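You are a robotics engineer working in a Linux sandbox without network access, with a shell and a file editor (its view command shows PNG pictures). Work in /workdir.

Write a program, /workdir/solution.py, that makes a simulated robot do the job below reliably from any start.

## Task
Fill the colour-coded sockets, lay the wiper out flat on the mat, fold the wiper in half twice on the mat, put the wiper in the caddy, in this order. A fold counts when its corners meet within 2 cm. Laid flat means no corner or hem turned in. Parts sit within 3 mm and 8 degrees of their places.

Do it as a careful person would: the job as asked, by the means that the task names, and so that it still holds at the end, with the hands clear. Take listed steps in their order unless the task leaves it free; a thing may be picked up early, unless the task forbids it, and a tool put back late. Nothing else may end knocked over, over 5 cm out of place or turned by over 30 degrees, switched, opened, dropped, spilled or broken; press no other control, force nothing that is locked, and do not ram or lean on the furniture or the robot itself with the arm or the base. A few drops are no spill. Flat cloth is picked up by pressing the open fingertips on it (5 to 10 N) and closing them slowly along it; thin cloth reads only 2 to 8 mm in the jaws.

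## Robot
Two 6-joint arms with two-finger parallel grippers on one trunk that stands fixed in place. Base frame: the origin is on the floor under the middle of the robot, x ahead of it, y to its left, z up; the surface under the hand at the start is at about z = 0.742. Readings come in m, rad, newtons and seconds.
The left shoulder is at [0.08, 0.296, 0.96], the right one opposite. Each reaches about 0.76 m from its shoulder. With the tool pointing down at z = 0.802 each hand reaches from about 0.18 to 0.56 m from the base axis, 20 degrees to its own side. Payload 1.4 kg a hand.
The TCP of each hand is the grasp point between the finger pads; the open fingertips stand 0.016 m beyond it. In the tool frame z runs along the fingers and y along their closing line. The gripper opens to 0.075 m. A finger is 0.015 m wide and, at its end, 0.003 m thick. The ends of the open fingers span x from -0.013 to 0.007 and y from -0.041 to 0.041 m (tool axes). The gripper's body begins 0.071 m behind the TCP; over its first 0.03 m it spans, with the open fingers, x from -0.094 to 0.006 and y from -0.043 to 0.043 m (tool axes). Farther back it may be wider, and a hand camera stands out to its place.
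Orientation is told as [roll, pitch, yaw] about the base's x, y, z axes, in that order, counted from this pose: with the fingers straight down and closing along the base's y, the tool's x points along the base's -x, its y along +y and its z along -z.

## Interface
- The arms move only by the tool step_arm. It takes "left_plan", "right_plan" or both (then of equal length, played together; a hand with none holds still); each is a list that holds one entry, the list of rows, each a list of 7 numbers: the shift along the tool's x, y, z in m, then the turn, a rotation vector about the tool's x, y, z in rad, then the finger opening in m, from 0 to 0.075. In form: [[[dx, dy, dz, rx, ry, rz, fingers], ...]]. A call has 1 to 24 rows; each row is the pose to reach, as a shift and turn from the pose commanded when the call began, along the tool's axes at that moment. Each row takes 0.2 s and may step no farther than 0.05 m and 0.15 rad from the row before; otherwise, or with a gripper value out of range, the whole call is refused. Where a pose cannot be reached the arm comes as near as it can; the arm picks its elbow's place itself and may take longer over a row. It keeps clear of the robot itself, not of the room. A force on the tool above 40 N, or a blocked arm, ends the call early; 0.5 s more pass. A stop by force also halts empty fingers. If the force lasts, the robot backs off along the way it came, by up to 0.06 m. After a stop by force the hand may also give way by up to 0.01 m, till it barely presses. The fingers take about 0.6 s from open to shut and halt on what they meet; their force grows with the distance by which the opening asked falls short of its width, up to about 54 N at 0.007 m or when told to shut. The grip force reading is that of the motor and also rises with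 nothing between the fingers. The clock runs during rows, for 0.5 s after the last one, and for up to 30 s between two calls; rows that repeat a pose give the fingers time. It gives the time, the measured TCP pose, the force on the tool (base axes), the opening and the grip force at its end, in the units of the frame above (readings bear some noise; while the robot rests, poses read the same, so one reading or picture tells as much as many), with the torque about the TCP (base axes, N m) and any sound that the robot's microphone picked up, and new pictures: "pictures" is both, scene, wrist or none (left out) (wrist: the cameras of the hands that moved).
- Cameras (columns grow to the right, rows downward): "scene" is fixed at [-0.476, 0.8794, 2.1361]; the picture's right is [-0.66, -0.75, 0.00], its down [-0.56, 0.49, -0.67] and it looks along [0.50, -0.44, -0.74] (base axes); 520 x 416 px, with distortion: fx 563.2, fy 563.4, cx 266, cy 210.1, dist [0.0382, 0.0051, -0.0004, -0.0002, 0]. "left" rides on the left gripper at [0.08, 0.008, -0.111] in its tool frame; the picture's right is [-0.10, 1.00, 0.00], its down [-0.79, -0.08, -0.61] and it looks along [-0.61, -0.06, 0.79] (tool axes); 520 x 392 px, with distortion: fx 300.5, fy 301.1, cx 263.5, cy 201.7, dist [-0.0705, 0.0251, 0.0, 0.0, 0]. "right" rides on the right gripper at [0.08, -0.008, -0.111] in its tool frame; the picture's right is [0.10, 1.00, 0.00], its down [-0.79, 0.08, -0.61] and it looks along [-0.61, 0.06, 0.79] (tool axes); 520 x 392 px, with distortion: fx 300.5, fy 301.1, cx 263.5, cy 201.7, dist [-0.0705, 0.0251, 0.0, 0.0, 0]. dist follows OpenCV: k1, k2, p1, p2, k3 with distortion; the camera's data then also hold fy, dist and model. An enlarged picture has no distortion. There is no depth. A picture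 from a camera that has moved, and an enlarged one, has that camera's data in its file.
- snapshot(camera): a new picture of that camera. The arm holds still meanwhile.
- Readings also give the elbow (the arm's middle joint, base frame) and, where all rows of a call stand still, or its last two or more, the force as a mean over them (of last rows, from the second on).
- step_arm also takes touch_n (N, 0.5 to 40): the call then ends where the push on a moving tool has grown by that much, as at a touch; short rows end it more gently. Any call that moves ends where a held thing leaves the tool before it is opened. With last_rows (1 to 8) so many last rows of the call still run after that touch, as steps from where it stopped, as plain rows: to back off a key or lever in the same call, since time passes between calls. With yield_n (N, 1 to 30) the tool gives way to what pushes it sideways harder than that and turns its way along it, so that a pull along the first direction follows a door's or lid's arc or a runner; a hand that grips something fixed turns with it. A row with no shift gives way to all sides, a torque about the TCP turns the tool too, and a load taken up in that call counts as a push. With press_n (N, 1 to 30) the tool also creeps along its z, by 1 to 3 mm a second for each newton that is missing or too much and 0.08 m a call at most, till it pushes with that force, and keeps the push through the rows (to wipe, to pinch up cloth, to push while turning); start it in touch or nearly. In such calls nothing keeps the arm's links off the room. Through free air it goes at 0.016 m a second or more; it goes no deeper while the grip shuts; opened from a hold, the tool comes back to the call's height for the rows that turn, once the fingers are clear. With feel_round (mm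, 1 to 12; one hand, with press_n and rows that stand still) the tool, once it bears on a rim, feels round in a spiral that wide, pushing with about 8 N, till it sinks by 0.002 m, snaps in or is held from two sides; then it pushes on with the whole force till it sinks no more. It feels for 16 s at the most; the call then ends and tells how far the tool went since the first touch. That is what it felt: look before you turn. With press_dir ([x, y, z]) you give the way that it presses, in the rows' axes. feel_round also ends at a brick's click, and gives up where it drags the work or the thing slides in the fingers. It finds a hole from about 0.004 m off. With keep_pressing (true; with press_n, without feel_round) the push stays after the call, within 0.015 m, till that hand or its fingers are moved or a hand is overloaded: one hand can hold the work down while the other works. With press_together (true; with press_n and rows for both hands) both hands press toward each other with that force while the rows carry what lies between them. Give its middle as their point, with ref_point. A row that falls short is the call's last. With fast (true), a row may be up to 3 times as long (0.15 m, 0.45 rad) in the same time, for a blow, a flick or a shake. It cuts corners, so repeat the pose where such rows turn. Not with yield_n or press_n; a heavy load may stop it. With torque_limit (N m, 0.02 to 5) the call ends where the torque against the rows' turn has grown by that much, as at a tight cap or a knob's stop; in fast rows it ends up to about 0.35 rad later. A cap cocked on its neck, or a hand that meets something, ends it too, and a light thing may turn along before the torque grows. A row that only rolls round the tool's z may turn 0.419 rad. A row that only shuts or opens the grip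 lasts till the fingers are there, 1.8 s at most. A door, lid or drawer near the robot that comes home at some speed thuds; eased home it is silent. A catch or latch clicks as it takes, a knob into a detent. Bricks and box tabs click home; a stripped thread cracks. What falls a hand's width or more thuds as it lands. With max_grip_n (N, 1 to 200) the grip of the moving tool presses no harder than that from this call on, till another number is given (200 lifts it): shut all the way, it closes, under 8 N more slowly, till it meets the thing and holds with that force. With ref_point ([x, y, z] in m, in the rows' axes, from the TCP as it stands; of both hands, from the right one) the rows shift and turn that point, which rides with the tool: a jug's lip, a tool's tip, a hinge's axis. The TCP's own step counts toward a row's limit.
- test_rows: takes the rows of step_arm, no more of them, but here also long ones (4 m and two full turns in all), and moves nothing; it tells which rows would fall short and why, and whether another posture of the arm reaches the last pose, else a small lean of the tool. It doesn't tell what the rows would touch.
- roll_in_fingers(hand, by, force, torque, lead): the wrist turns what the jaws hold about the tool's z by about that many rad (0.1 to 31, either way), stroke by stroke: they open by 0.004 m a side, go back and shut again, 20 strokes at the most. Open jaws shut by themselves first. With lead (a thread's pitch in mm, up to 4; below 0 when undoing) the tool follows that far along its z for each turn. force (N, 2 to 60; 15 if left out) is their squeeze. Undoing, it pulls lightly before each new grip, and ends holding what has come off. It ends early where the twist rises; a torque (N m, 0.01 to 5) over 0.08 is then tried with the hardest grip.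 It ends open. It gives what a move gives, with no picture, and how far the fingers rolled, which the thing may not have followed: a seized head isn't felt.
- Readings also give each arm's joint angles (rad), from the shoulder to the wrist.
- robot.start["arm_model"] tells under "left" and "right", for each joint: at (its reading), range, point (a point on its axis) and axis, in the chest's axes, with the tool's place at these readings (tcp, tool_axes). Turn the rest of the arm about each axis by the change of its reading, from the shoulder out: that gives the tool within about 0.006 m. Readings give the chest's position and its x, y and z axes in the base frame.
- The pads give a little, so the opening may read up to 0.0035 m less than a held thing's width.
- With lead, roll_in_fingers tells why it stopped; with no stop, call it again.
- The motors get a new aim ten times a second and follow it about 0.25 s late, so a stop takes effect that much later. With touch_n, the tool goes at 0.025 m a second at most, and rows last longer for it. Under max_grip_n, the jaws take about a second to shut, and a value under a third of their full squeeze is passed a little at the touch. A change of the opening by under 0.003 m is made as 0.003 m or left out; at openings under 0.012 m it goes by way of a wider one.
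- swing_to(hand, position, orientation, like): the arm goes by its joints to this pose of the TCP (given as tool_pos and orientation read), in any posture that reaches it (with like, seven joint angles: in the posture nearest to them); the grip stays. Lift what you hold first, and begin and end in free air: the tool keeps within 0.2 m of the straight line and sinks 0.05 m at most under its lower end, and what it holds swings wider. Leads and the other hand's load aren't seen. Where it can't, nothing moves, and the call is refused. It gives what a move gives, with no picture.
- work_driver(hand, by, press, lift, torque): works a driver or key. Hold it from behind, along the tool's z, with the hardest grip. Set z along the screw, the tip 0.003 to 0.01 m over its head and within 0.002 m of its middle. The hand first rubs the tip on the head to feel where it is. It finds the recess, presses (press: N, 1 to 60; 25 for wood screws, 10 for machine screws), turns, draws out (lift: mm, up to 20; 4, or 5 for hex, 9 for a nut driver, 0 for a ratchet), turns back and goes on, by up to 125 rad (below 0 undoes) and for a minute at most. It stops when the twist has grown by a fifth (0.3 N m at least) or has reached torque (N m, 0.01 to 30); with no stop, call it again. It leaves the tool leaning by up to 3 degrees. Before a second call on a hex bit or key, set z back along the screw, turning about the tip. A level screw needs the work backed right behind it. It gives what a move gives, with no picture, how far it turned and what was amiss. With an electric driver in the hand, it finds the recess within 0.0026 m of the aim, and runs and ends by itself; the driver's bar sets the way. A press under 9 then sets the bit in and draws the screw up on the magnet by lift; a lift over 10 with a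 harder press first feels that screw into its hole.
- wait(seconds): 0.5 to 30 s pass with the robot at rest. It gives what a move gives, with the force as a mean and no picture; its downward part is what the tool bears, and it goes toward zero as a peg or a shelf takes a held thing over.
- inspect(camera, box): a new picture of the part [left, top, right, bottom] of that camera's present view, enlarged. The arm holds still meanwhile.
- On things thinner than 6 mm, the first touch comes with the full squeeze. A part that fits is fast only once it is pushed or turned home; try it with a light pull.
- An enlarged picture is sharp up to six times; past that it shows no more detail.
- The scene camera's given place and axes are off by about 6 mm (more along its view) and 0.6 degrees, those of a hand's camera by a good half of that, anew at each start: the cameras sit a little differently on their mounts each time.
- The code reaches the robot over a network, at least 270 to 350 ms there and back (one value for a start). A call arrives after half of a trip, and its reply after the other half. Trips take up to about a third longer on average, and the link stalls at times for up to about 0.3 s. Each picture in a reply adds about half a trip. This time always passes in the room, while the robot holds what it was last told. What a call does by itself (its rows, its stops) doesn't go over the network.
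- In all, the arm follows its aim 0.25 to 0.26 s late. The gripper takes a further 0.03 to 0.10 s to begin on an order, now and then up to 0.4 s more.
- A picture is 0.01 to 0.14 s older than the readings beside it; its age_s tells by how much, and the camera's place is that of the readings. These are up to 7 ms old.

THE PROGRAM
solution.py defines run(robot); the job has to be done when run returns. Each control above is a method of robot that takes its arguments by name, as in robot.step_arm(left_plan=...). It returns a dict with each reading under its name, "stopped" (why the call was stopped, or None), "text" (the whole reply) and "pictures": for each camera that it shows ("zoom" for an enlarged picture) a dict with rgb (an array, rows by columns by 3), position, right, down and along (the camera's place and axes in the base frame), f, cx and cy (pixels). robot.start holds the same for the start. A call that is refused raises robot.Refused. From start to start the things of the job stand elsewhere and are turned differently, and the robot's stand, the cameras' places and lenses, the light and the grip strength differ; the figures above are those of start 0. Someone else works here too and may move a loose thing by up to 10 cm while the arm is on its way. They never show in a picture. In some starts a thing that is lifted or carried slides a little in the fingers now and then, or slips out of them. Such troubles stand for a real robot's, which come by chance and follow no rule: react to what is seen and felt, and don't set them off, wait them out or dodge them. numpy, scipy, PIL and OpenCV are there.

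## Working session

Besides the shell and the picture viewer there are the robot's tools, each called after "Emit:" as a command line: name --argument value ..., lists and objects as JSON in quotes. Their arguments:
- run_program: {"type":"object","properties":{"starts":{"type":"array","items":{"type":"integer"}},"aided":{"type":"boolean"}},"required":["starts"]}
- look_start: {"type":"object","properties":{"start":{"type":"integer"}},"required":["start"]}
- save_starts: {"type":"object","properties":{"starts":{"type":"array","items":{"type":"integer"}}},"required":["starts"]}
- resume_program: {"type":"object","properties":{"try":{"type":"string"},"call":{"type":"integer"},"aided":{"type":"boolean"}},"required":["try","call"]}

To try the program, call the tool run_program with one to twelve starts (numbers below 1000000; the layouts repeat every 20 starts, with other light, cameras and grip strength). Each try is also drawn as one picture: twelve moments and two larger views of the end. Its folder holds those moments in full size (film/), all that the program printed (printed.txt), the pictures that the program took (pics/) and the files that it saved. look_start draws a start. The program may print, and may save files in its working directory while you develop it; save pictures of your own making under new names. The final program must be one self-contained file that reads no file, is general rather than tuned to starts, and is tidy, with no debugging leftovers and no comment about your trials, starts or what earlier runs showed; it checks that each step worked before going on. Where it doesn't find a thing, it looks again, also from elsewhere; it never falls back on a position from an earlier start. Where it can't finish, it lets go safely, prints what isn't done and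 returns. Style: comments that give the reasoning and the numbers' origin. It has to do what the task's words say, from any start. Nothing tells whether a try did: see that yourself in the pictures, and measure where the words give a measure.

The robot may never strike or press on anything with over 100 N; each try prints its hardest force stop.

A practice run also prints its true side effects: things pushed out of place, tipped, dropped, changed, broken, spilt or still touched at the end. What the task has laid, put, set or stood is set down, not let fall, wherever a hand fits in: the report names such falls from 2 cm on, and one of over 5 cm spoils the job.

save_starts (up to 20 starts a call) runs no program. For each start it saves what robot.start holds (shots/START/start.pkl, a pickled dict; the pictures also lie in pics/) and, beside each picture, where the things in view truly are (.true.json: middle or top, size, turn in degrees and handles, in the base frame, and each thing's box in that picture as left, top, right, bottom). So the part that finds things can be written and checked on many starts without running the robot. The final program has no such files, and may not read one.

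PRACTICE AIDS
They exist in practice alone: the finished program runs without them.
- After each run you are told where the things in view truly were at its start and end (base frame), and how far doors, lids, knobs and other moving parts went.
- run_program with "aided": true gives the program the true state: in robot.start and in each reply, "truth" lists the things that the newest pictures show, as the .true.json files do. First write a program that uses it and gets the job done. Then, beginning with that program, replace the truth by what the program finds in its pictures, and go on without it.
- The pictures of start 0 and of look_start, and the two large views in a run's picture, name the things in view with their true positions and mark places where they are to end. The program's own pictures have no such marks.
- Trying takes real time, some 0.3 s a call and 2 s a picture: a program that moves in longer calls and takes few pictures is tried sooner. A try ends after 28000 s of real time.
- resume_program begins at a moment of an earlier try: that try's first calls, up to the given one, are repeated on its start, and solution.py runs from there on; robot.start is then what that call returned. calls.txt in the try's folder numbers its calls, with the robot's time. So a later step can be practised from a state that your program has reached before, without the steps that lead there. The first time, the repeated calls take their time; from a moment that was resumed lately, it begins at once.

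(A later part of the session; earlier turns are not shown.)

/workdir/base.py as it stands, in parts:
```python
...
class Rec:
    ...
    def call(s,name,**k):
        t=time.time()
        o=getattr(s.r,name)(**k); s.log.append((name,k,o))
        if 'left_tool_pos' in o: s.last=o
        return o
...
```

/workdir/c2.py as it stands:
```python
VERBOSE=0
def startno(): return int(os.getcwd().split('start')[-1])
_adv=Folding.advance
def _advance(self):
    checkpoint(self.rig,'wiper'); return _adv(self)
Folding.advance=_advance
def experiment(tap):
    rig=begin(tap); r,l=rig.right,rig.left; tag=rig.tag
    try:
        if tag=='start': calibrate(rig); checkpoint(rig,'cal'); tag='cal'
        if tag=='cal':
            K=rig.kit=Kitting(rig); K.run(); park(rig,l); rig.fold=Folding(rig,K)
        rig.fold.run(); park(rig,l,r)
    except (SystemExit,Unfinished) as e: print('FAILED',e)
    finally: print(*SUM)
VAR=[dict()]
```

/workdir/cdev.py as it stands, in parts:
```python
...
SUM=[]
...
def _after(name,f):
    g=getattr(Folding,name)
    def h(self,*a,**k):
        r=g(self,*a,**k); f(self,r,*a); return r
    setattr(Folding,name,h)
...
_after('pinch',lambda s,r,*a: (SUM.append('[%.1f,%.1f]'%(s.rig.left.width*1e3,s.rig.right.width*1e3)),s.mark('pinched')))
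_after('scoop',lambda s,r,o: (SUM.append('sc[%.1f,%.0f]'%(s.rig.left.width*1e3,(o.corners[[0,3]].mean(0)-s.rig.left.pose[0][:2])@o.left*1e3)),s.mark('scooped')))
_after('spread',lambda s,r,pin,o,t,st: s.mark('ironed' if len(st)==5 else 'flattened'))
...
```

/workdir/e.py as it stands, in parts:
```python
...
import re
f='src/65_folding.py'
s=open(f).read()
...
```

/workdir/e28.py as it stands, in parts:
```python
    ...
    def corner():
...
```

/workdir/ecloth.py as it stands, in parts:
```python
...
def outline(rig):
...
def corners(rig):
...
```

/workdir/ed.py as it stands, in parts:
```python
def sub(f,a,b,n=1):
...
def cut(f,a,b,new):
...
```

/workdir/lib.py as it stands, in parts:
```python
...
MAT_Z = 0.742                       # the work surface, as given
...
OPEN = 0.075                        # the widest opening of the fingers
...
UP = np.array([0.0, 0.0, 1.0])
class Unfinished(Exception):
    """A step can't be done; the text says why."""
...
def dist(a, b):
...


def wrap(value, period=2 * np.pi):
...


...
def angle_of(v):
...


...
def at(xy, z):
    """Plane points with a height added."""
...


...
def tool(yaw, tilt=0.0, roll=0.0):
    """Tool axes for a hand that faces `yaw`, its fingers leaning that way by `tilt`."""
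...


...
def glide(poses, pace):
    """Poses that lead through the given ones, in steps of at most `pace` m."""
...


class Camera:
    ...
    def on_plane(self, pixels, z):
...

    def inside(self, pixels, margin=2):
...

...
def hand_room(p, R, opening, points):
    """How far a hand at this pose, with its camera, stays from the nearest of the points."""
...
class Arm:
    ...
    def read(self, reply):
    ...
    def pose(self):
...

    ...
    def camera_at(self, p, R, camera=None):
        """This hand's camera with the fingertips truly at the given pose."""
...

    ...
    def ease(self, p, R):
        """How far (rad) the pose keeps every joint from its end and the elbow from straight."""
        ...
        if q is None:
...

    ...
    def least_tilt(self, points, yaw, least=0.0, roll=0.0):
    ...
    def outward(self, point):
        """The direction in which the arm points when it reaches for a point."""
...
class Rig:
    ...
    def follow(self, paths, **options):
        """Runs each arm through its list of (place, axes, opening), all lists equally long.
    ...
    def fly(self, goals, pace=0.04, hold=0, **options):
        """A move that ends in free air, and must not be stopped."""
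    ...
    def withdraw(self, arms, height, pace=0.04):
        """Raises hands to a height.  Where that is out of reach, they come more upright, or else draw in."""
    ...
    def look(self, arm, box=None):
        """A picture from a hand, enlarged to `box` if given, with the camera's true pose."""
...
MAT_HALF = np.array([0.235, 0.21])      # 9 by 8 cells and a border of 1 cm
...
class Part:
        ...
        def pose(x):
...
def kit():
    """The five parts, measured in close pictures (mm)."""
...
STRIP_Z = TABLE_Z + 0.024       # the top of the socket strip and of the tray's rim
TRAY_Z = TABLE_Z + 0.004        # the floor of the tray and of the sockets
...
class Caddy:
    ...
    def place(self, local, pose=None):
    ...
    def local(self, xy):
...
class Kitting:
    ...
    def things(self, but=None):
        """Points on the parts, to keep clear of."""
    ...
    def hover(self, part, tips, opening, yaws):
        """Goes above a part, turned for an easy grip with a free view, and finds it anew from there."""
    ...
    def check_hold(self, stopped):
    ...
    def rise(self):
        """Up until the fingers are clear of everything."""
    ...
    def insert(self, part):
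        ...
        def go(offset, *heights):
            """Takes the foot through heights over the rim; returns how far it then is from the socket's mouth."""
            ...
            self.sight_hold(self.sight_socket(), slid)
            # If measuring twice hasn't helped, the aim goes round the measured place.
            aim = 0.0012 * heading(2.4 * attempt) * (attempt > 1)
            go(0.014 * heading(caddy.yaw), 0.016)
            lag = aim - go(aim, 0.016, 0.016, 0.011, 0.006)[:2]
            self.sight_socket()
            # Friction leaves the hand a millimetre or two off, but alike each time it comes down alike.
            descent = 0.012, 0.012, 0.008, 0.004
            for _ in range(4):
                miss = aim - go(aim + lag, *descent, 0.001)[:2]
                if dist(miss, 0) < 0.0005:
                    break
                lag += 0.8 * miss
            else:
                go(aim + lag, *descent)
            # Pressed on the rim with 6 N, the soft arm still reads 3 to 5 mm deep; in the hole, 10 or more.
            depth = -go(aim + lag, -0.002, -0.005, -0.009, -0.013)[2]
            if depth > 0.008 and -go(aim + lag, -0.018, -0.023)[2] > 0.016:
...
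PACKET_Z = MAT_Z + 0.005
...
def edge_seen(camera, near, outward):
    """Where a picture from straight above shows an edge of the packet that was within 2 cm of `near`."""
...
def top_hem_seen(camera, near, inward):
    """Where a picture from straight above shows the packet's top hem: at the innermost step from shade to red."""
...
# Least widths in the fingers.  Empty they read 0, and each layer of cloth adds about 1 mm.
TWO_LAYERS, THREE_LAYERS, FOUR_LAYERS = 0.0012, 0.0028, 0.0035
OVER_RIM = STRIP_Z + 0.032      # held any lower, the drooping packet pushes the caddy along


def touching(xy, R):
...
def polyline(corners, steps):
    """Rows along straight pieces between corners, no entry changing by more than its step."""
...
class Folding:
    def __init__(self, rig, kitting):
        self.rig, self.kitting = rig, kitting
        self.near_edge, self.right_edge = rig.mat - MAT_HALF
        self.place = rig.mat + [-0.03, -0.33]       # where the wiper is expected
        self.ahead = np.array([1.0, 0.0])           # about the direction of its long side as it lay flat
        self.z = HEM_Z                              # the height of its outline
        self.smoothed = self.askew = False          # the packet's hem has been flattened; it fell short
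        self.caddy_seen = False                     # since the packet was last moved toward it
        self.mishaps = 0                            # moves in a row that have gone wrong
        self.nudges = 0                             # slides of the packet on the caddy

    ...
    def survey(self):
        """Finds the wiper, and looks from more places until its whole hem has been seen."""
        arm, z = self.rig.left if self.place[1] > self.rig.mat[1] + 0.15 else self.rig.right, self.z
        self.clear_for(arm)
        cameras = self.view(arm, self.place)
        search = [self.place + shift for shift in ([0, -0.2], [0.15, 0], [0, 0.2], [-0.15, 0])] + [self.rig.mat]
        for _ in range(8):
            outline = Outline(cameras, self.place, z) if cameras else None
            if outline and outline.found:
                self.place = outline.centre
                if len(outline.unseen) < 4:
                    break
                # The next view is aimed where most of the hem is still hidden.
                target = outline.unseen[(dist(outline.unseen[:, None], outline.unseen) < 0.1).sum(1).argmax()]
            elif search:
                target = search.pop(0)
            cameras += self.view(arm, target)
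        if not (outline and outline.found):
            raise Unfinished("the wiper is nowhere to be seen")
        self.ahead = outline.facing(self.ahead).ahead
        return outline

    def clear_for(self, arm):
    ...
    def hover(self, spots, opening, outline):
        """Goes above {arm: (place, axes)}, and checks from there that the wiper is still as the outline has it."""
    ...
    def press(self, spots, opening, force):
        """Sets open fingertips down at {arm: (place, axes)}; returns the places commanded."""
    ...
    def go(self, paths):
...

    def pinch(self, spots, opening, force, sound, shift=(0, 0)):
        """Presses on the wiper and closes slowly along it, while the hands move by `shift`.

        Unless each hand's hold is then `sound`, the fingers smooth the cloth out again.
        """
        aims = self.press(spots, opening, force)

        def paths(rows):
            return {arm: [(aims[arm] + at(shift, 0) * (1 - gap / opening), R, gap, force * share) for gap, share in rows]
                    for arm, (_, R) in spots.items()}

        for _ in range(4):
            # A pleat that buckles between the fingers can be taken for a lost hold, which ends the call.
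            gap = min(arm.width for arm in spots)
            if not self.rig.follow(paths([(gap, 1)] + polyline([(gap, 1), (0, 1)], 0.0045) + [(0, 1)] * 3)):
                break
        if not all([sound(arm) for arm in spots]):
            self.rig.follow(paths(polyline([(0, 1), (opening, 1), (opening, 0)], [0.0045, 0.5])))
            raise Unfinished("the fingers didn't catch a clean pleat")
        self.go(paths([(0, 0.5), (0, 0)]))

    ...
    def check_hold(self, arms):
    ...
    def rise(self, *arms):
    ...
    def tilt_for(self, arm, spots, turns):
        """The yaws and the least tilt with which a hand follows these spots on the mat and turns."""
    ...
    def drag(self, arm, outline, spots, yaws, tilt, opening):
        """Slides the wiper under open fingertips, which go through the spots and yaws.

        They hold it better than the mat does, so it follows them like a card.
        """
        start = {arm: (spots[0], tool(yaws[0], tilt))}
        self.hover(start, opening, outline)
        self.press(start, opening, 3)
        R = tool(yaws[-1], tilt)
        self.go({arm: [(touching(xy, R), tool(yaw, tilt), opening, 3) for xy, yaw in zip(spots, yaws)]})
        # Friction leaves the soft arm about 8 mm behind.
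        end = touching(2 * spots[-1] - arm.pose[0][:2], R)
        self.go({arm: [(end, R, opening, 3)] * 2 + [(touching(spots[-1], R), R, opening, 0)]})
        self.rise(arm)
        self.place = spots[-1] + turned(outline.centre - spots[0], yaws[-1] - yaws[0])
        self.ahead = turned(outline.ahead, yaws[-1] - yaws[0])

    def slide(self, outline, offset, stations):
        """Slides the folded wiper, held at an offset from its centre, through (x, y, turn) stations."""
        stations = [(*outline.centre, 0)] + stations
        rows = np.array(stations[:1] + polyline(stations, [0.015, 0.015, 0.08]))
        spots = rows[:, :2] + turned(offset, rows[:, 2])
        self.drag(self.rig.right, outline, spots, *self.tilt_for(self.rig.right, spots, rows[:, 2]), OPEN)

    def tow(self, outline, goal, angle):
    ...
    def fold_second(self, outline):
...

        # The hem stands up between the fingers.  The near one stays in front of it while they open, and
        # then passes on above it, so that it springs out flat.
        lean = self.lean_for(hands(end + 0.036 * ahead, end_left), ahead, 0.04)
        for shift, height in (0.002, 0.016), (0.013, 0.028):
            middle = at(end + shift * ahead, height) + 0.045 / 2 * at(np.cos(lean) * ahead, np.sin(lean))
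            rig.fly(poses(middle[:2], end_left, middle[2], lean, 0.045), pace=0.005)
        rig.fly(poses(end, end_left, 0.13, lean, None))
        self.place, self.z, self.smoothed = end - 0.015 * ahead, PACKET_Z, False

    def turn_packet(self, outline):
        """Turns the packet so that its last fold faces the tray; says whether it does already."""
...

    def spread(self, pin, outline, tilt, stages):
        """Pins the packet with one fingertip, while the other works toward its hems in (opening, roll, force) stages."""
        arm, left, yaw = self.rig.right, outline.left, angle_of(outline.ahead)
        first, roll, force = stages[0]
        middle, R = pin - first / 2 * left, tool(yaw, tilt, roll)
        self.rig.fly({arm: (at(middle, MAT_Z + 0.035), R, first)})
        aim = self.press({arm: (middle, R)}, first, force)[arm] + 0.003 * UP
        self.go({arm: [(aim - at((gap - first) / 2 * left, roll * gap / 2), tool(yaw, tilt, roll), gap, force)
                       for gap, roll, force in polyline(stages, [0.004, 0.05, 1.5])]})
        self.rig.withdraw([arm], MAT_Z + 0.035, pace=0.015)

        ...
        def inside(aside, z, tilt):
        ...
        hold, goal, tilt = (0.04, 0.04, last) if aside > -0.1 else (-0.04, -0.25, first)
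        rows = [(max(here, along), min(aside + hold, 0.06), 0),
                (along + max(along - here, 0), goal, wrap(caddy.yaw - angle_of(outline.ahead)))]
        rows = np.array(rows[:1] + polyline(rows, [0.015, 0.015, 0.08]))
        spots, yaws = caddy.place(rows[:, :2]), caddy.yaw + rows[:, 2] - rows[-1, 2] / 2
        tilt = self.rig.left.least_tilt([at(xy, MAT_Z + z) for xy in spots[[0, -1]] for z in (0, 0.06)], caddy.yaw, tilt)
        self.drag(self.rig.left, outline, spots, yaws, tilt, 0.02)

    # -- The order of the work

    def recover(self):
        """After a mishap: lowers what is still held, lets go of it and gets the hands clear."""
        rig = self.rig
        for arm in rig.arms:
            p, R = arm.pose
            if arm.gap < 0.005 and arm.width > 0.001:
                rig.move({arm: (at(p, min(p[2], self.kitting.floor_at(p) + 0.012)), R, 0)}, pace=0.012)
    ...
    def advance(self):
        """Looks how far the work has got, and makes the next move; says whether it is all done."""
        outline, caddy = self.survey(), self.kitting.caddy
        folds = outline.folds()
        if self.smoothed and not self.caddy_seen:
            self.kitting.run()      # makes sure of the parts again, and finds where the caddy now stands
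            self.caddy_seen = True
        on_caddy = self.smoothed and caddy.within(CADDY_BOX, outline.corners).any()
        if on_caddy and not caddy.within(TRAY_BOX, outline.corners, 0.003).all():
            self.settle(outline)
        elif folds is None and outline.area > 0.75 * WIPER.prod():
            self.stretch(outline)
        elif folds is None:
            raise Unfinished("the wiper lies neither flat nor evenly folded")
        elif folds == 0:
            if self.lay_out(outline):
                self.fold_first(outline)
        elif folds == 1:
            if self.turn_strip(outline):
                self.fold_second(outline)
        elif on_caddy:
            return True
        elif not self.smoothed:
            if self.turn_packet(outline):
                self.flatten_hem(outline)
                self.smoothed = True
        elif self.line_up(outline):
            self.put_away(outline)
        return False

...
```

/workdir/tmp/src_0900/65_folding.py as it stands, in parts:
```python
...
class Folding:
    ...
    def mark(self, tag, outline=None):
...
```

```bash
cd /workdir && cp -r src tmp/src_1030 && cat > e1.py <<'E'
from ed import *
f='src/65_folding.py'
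sub(f,'''OVER_RIM = STRIP_Z + 0.032      # held any lower, the drooping packet pushes the caddy along
''','''OVER_RIM = STRIP_Z + 0.032      # held any lower, the drooping packet pushes the caddy along
BALANCE = 0.018     # the packet's open end drags more than its closed one, so it is held this much nearer to it
''')
sub(f,'''        self.smoothed = self.askew = False          # the packet's hem has been flattened; it fell short
''','''        self.smoothed = 0                           # the packet's hems have been flattened at so many corners
        self.askew = False                          # its top hem has been seen to fall short
''')
sub(f,"self.nudges = 0                             # slides of the packet on the caddy","self.nudges = 0                             # moves of the packet where it has caught on the caddy")
sub(f,"self.place[1] > self.rig.mat[1] + 0.15 else","self.place[1] > self.rig.mat[1] + 0.06 else")
sub(f,'''    def pinch(self, spots''','''    def close(self, paths):
        """Like go, for closing fingers: a pleat that buckles between them can be taken for a lost hold and end the call."""
        for _ in range(4):
            if not self.rig.follow(paths):
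                return
            gap = max(min(arm.width for arm in paths), 0)
            paths = {arm: [row for row in path if row[2] <= gap] for arm, path in paths.items()}

    def pinch(self, spots''')
cut(f,'''        for _ in range(4):
            # A pleat that buckles''','''        if not all([sound''','''        self.close(paths([(opening, 1)] + polyline([(opening, 1), (0, 1)], 0.0045) + [(0, 1)] * 3))
''')
sub(f,'''        start = {arm: (spots[0], tool(yaws[0], tilt))}
''','''        start = {arm: (spots[0], tool(yaws[0], tilt))}
        self.clear_for(arm)
''')
sub(f,'''        self.drag(self.rig.right, outline, spots, *self.tilt_for(self.rig.right, spots, rows[:, 2]), OPEN)
''','''        plans = {arm: self.tilt_for(arm, spots, rows[:, 2]) for arm in self.rig.arms}
        arm = min(plans, key=lambda arm: plans[arm][1] + 0.05 * arm.side)   # the right one is farther from the parts
        self.drag(arm, outline, spots, *plans[arm], OPEN)
''')
sub(f,"end - 0.015 * ahead, PACKET_Z, False","end - 0.015 * ahead, PACKET_Z, 0")
cut(f,"    def spread(self","    # -- The order of the work",'''    def pin(self, arm, side, spot, outline, tilt, stages):
        """Pins the packet with a hand's left (1) or right (-1) fingertip.

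        Returns the path on which that one stays while the other goes through (opening, roll, force) stages.
        """
        yaw, (gap, roll, force) = angle_of(outline.ahead), stages[0]
        middle, R = spot - side * gap / 2 * outline.left, tool(yaw, tilt, roll)
        self.rig.fly({arm: (at(middle, MAT_Z + 0.035), R, gap)})
        tip = self.press({arm: (middle, R)}, gap, force)[arm] + side * gap / 2 * R[:, 1] + 0.0035 * UP
        rows = [(tool(yaw, tilt, roll), gap, force) for gap, roll, force in polyline(stages, [0.004, 0.05, 1.5])]
        return {arm: [(tip - side * gap / 2 * R[:, 1], R, gap, force) for R, gap, force in rows]}

    def flatten_hem(self, outline, end):
        """Takes out what the pinch leaves in the upper layers at the near (-1) or far (1) corner.

        A ruck is brushed out to the hem.  A kink 15 mm from the hem, pressed flat, springs back to 45 degrees, so
        it is bent the other way: one fingertip holds the hem down and draws it toward the other, raising an arch.
        """
        rig, arm, left, yaw = self.rig, self.rig.right, outline.left, angle_of(outline.ahead)
        hem = outline.corners[1 + (end > 0)] - 0.016 * end * outline.ahead
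        tilt = max(arm.least_tilt([at(hem + inset * left, MAT_Z + z) for z in (0, 0.06)], yaw, roll=roll)
                   for inset, roll in ((0.07, -0.15), (0.03, 0)))

        def stroke(spot, *stages):
            self.go(self.pin(arm, 1, spot, outline, tilt, stages))
            rig.withdraw([arm], MAT_Z + 0.035, pace=0.015)

        self.clear_for(arm)
        self.hover({arm: (hem, tool(yaw, tilt))}, 0.012, outline)
        for _ in range(3):
            # These rolls keep the brushing finger 3 mm above the pinning one, just touching the top layer.
            stroke(hem + OPEN * left, (0.012, -0.15, 4), (0.03, -0.1, 4), (OPEN, -0.05, 4), (OPEN, -0.05, 4), (OPEN, -0.05, 0))
            # The stroke can take the whole packet along by a centimetre, so its edge is measured again too.
            rig.fly({arm: (at(hem, MAT_Z + 0.06), tool(yaw, tilt), 0.012)}, hold=1)
            camera = rig.look(arm)
            hem = edge_seen(camera, hem, -left)
            top = top_hem_seen(camera, hem, left)
            if dist(top, hem) < 0.014:
                break
        self.askew |= dist(top, hem) > 0.024    # the task's 2 cm, and 4 mm that a raised hem gains when laid flat
        stroke(top + 0.033 * left, (0.012, -0.15, 4), (0.034, -0.15, 4), (0.034, 0, 4), (0.034, 0, 4),
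               (0.023, 0, 4), (0.023, 0, 4), (0.034, 0, 4), (0.034, 0, 0))
        self.rise(arm)

    # -- Step 4: into the caddy

    def tray_plan(self):
        """How far along the tray the packet is to lie, and the hand's tilt there.

        A tilted hand reaches farther, but its camera then hangs low over the parts in their sockets.
        """
        arm, caddy, options = self.rig.left, self.kitting.caddy, []
        for along in np.arange(0.13, 0.195, 0.01):      # the packet then has a centimetre to spare at each end
            def hand(aside, z):
                return at(caddy.place([along + BALANCE, aside]), z)

            way = [hand(-0.05, OVER_RIM), hand(0, STRIP_Z + 0.01), hand(0.04, TRAY_Z + 0.01), hand(0.065, TRAY_Z + 0.006)]
            first = arm.least_tilt([hand(-0.2, MAT_Z), hand(-0.2, MAT_Z + 0.06)], caddy.yaw, roll=-0.07)
            last = arm.least_tilt(way, caddy.yaw, max(min(first, 0.3), first - 0.15))    # more change would twist it
            room = min(hand_room(p, tool(caddy.yaw, last), 0.03, self.kitting.things()) for p in way)
            options.append((2 * min(room, 0.014) - 0.1 * first - 0.1 * abs(along - 0.15), along, last))
        return max(options)[1:]

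    def line_up(self, outline, hold):
        """Slides the packet abreast of the tray, 4 cm from the mat's edge; says whether it is there already."""
        caddy = self.kitting.caddy
        goal = np.array([caddy.place([self.tray_plan()[0], -0.245])[0], self.rig.mat[1] + MAT_HALF[1] - 0.11])
        angle = wrap(caddy.yaw - angle_of(outline.ahead))
        if np.abs(outline.centre - goal).max() < 0.016 and abs(angle) < 0.12:
            return True
        self.slide(outline, hold, [(*goal, angle)])
        return False

    def put_away(self, outline):
        """Pinches up the packet's last fold, draws it over the tray's rim, and lays it down inside."""
        rig, arm, caddy, left = self.rig, self.rig.left, self.kitting.caddy, outline.left
        along, last = self.tray_plan()
        fold, yaw = outline.corners[[0, 3]].mean(0) + BALANCE * outline.ahead, angle_of(outline.ahead)
        first = arm.least_tilt([at(fold - 0.025 * left, MAT_Z + z) for z in (0, 0.06)], yaw, last, -0.07)
        if hand_room(at(fold, MAT_Z), tool(yaw, first), 0.052, self.kitting.things()) < 0.003:
            raise Unfinished("the parts leave no room to take the wiper")
        self.clear_for(arm)
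        camera, = self.hover({arm: (fold, tool(yaw, first))}, 0.052, outline)
        # One fingertip pins all the layers, so that none is shifted against another.  The other, rolled
        # 3.6 mm lower, comes along the mat from 7 mm beyond the fold and stands it up against the first.
        self.close(self.pin(arm, -1, edge_seen(camera, fold, left) - 0.045 * left, outline, first,
                            [(0.052, -0.07, 8), (0.024, -0.15, 8), (0.012, -0.3, 8)] + [(0, -0.3, 8)] * 4))
        if arm.width < THREE_LAYERS:
            raise Unfinished("the fingers didn't catch the wiper's fold")

        def clear(p, R, gap):
            """The pose, raised until the hand keeps off the parts."""
            while hand_room(p, R, gap, self.kitting.things()) < 0.008:
                p = p + 0.002 * UP
            return p, R, gap

        def over(aside, z, tilt):
            return at(caddy.place([along + BALANCE, aside]), z), tool(caddy.yaw, tilt)

        (p, R), end = arm.pose, 0.048       # the stood-up fold then falls to 7 cm, and the packet lies in the middle
        way = [over(aside, OVER_RIM, tilt) for aside, tilt in ((-0.135, first), (-0.05, last)) if aside > caddy.local(p[:2])[1]]
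        self.caddy_seen = False
        self.go({arm: [clear(*pose, 0) for pose in glide([(at(p, MAT_Z + 0.012), R), *way, over(end, TRAY_Z + 0.008, last)], 0.012)]})
        self.check_hold([arm])
        # The inner finger stays where it is, and the outer one stops short of the wall.
        self.go({arm: [clear(*over(end + gap / 2, TRAY_Z + 0.008, last), gap) for gap in (0.012, 0.018, 0.024, 0.03, 0.03)]})
        self.rise(arm)
        self.place = caddy.place([along, 0])

    def settle(self, outline):
        """Takes a packet that lies across the rim on into the tray or, if it is mostly outside, back."""
        self.nudges += 1
        if self.nudges > 4:
            raise Unfinished("the wiper won't lie within the tray")
        if self.kitting.caddy.local(outline.centre)[1] > -0.09:     # there is room inside the rim for the pinch
            self.put_away(outline)
        else:
            self.line_up(outline, -0.04 * outline.left)

''')
sub(f,'''        if self.smoothed and not self.caddy_seen:''','''        ready = self.smoothed == 2
        if ready and not self.caddy_seen:''')
sub(f,"on_caddy = self.smoothed and","on_caddy = ready and")
sub(f,"outline.corners, 0.003).all()","outline.corners, 0.005).all()")
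sub(f,'''        elif not self.smoothed:
            if self.turn_packet(outline):
                self.flatten_hem(outline)
                self.smoothed = True
        elif self.line_up(outline):''','''        elif not ready:
            if self.turn_packet(outline):
                self.flatten_hem(outline, (1, -1)[self.smoothed])
                self.smoothed += 1
        elif self.line_up(outline, -0.025 * outline.ahead):''')
sub(f,"TWO_LAYERS, THREE_LAYERS, FOUR_LAYERS = 0.0012, 0.0028, 0.0035","TWO_LAYERS, THREE_LAYERS = 0.0012, 0.0028")
f='cdev.py'
cut(f,"_after('scoop'","_ths=","""def _closed(s,r,paths):
    if len(paths)==1 and s.rig.left in paths: SUM.append('D[%.1f t%.2f]'%(s.rig.left.width*1e3,np.arcsin(np.hypot(*s.rig.left.pose[1][2,:1])))); s.mark('scooped')
_after('close',_closed)
_after('flatten_hem',lambda s,r,*a: s.mark('flattened'))
""")
E
python3 e1.py && ./mk.sh cdev.py c2.py && grep -n "def glide" -A14 src/10_geometry.py && grep -n "def tool" -A10 src/10_geometry.py && grep -n "def park" -A16 src/30_mat.py && grep -n "def local\|def place\|def within" -A5 src/50_parts.py
cat > t52.py <<'E'
import sys,glob,pickle,types
exec(open('lib.py').read())
class U(pickle.Unpickler):
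    def find_class(s,m,n):
        return globals()[n] if n in globals() and not m.startswith('numpy') else super().find_class(m,n)
for k,f in sorted(pickle.load(open('tmp/bymat.pkl','rb')).items()):
    rig=U(open(f,'rb')).load()[0]
    F=Folding(rig,rig.kit); arm,caddy=rig.left,rig.kit.caddy
    along,last=F.tray_plan()
    goal = np.array([caddy.place([along, -0.245])[0], rig.mat[1] + MAT_HALF[1] - 0.11])
    out=[]
    for d in ((0,0),(0.015,-0.015)):
        fold=goal+d+[BALANCE,0.0695]
        out.append(arm.least_tilt([at(fold - [0,0.025], MAT_Z + z) for z in (0, 0.06)], 0, last, -0.07))
    e=[arm.ease(at(fold-[0,y],MAT_Z+z),tool(0,out[-1],r)) for y,z,r in ((0,.06,0),(.019,0,-.07),(.033,0,-.15),(.045,0,-.3),(.045,.012,-.3),(0,.035,-.15),(-.04,.054,0))]
    start=np.array([max(0.26, F.near_edge + 0.015) + 0.21,rig.mat[1]])
    spots=np.linspace(start,goal,6)-[0.025,0]
    tl=[F.tilt_for(a,spots,np.zeros(6))[1] for a in rig.arms]
    room=min(hand_room(at(caddy.place([along+BALANCE, aside]), z), tool(caddy.yaw, last), 0.03, rig.kit.things()) for aside, z in ((-0.05, OVER_RIM), (0, STRIP_Z + 0.01), (0.04, TRAY_Z + 0.01), (0.06, TRAY_Z + 0.006)))
    # view
    yaw=arm.outward(goal); vt=None
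    for tilt in np.arange(-0.1, 0.7, 0.1):
        R = tool(yaw, tilt); p = at(goal+goal - arm.camera_at(at(goal, .96), R).on_plane([260, 120], MAT_Z), .96)
        if arm.ease(p,R)>0.03: vt=tilt; break
    print(rig.mat.round(2),'along %.2f last %.2f'%(along,last),'first',np.round(out,2),'room%.0f'%(room*1e3),'slide',np.round(tl,2),'ease',np.round(e,2),'view',vt and round(vt,1))
E
python3 t52.py
```

```text
86:def glide(poses, pace):
87-    """Poses that lead through the given ones, in steps of at most `pace` m."""
88-    return [between(a, b, share) for a, b in zip(poses, poses[1:])
89-            for share in np.linspace(0, 1, int(dist(a[0], b[0]) / pace) + 2)[1:]]
90-
91-
92-class Camera:
93-    """A picture together with the pose and lens that took it."""
94-
95-    def __init__(self, picture):
96-        self.rgb = picture["rgb"]
97-        self.p = np.array(picture["position"], float)
98-        self.R = orthonormal(np.stack([picture["right"], picture["down"], picture["along"]], 1))
99-        self.f = picture["f"]
100-        self.K = np.array([[self.f, 0, picture["cx"]], [0, picture.get("fy", self.f), picture["cy"]], [0, 0, 1.0]])
76:def tool(yaw, tilt=0.0, roll=0.0):
77-    """Tool axes for a hand that faces `yaw`, its fingers leaning that way by `tilt`."""
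78-    return Rotation.from_euler("ZYX", [yaw, -tilt, roll]).as_matrix() @ DOWN
79-
80-
81-def between(a, b, share):
82-    """The pose (place, axes) that share of the way from pose a to pose b."""
83-    return a[0] + share * (b[0] - a[0]), a[1] @ turn(share * rotvec(a[1].T @ b[1]))
84-
85-
86-def glide(poses, pace):
140:def park(rig, *arms):
141-    """Takes hands up and out to their own sides, where they hide nothing and are in nobody's way."""
142-    if min(arm.pose[0][2] for arm in arms) < 0.85:      # the parts reach up to 0.83
143-        rig.withdraw(arms, 0.86)
144-    rig.fly({arm: (np.array([0.27, 0.42 * arm.side, 0.93]), tool(0), None) for arm in arms})
145-
146-
147-def calibrate(rig):
148-    """Finds the mat and, from pictures of its grid, the errors of both arms and their cameras."""
149-    park(rig, *rig.arms)
150-    scene = Camera(rig.robot.snapshot(camera="scene")["pictures"]["scene"])
151-    points = plane_grid((0.45, 0.0), (0.4, 0.6), 0.01)
152-    seen = opened(scene.sample(mat_colour(cv2.medianBlur(scene.rgb, 5), 1.3), at(points, MAT_Z)) > 0.5, 2)
153-    # If the scene camera can't see it, the first views are aimed at the table ahead.
154-    middle = np.percentile(points[seen], [3, 97], axis=0).mean(0) if seen.sum() > 200 else np.array([0.45, 0.0])
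155-
156-    # Ahead, to the arm's side, height, yaw toward the other side, tilt and roll: views that turn
210:    def place(self, local, pose=None):
211-        x, y, yaw = (*self.origin, self.yaw) if pose is None else pose
212-        local = np.asarray(local, float)
213-        return [x, y] + local[..., :1] * heading(yaw) + local[..., 1:] * across(heading(yaw))
214-
215:    def local(self, xy):
216-        return (np.asarray(xy)[..., :2] - self.origin) @ np.c_[heading(self.yaw), across(heading(self.yaw))]
217-
218-    def socket(self, part):
219-        return self.place([0, self.slots[part.colour] * PITCH])
220-
221:    def within(self, box, xy, margin=0.0):
222-        local = self.local(xy)
223-        return ((local > box[0] - margin) & (local < box[1] + margin)).all(-1)
224-
225-    def read_code(self, cameras):
226-        """Finds the row of five labels, and which colour is where; says whether it could."""
[ 0.42 -0.12] along 0.14 last 0.15 first [0.15 0.22] room46 slide [0.45 0.08] ease [0.09 0.15 0.18 0.25 0.24 0.25 0.24] view 0.2
[ 0.42 -0.07] along 0.15 last 0.00 first [0.   0.15] room78 slide [0.22 0.15] ease [0.2  0.25 0.27 0.32 0.31 0.31 0.29] view 0.1
[ 0.47 -0.13] along 0.14 last 0.30 first [0.45 0.52] room25 slide [0.45 0.22] ease [0.13 0.17 0.19 0.24 0.24 0.26 0.26] view 0.3
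[ 0.47 -0.12] along 0.14 last 0.30 first [0.3  0.38] room25 slide [0.38 0.22] ease [0.12 0.17 0.19 0.25 0.25 0.26 0.25] view 0.2
[ 0.47 -0.07] along 0.14 last 0.15 first [0.15 0.22] room46 slide [0.22 0.3 ] ease [0.11 0.17 0.19 0.24 0.24 0.24 0.22] view 0.2
[ 0.46 -0.02] along 0.13 last 0.00 first [0.   0.15] room62 slide [0.15 0.38] ease [0.19 0.24 0.26 0.3  0.29 0.29 0.27] view 0.1
[ 0.52 -0.13] along 0.13 last 0.30 first [0.38 0.52] room16 slide [0.45 0.3 ] ease [0.2  0.24 0.25 0.29 0.29 0.31 0.31] view 0.3
[ 0.52 -0.12] along 0.13 last 0.30 first [0.38 0.45] room16 slide [0.45 0.3 ] ease [0.1  0.15 0.17 0.23 0.23 0.25 0.24] view 0.3
[ 0.52 -0.07] along 0.14 last 0.30 first [0.38 0.52] room25 slide [0.38 0.45] ease [0.2  0.24 0.25 0.28 0.28 0.3  0.29] view 0.3
[ 0.52 -0.01] along 0.14 last 0.30 first [0.3  0.38] room25 slide [0.22 0.52] ease [0.13 0.18 0.19 0.22 0.22 0.22 0.21] view 0.2
[ 0.53 -0.12] along 0.13 last 0.30 first [0.45 0.6 ] room16 slide [0.52 0.38] ease [0.2  0.23 0.24 0.28 0.28 0.31 0.31] view 0.3
[ 0.56 -0.02] along 0.15 last 0.45 first [0.52 0.6 ] room14 slide [0.45 0.7 ] ease [0.12 0.16 0.16 0.19 0.18 0.21 0.21] view 0.3
```

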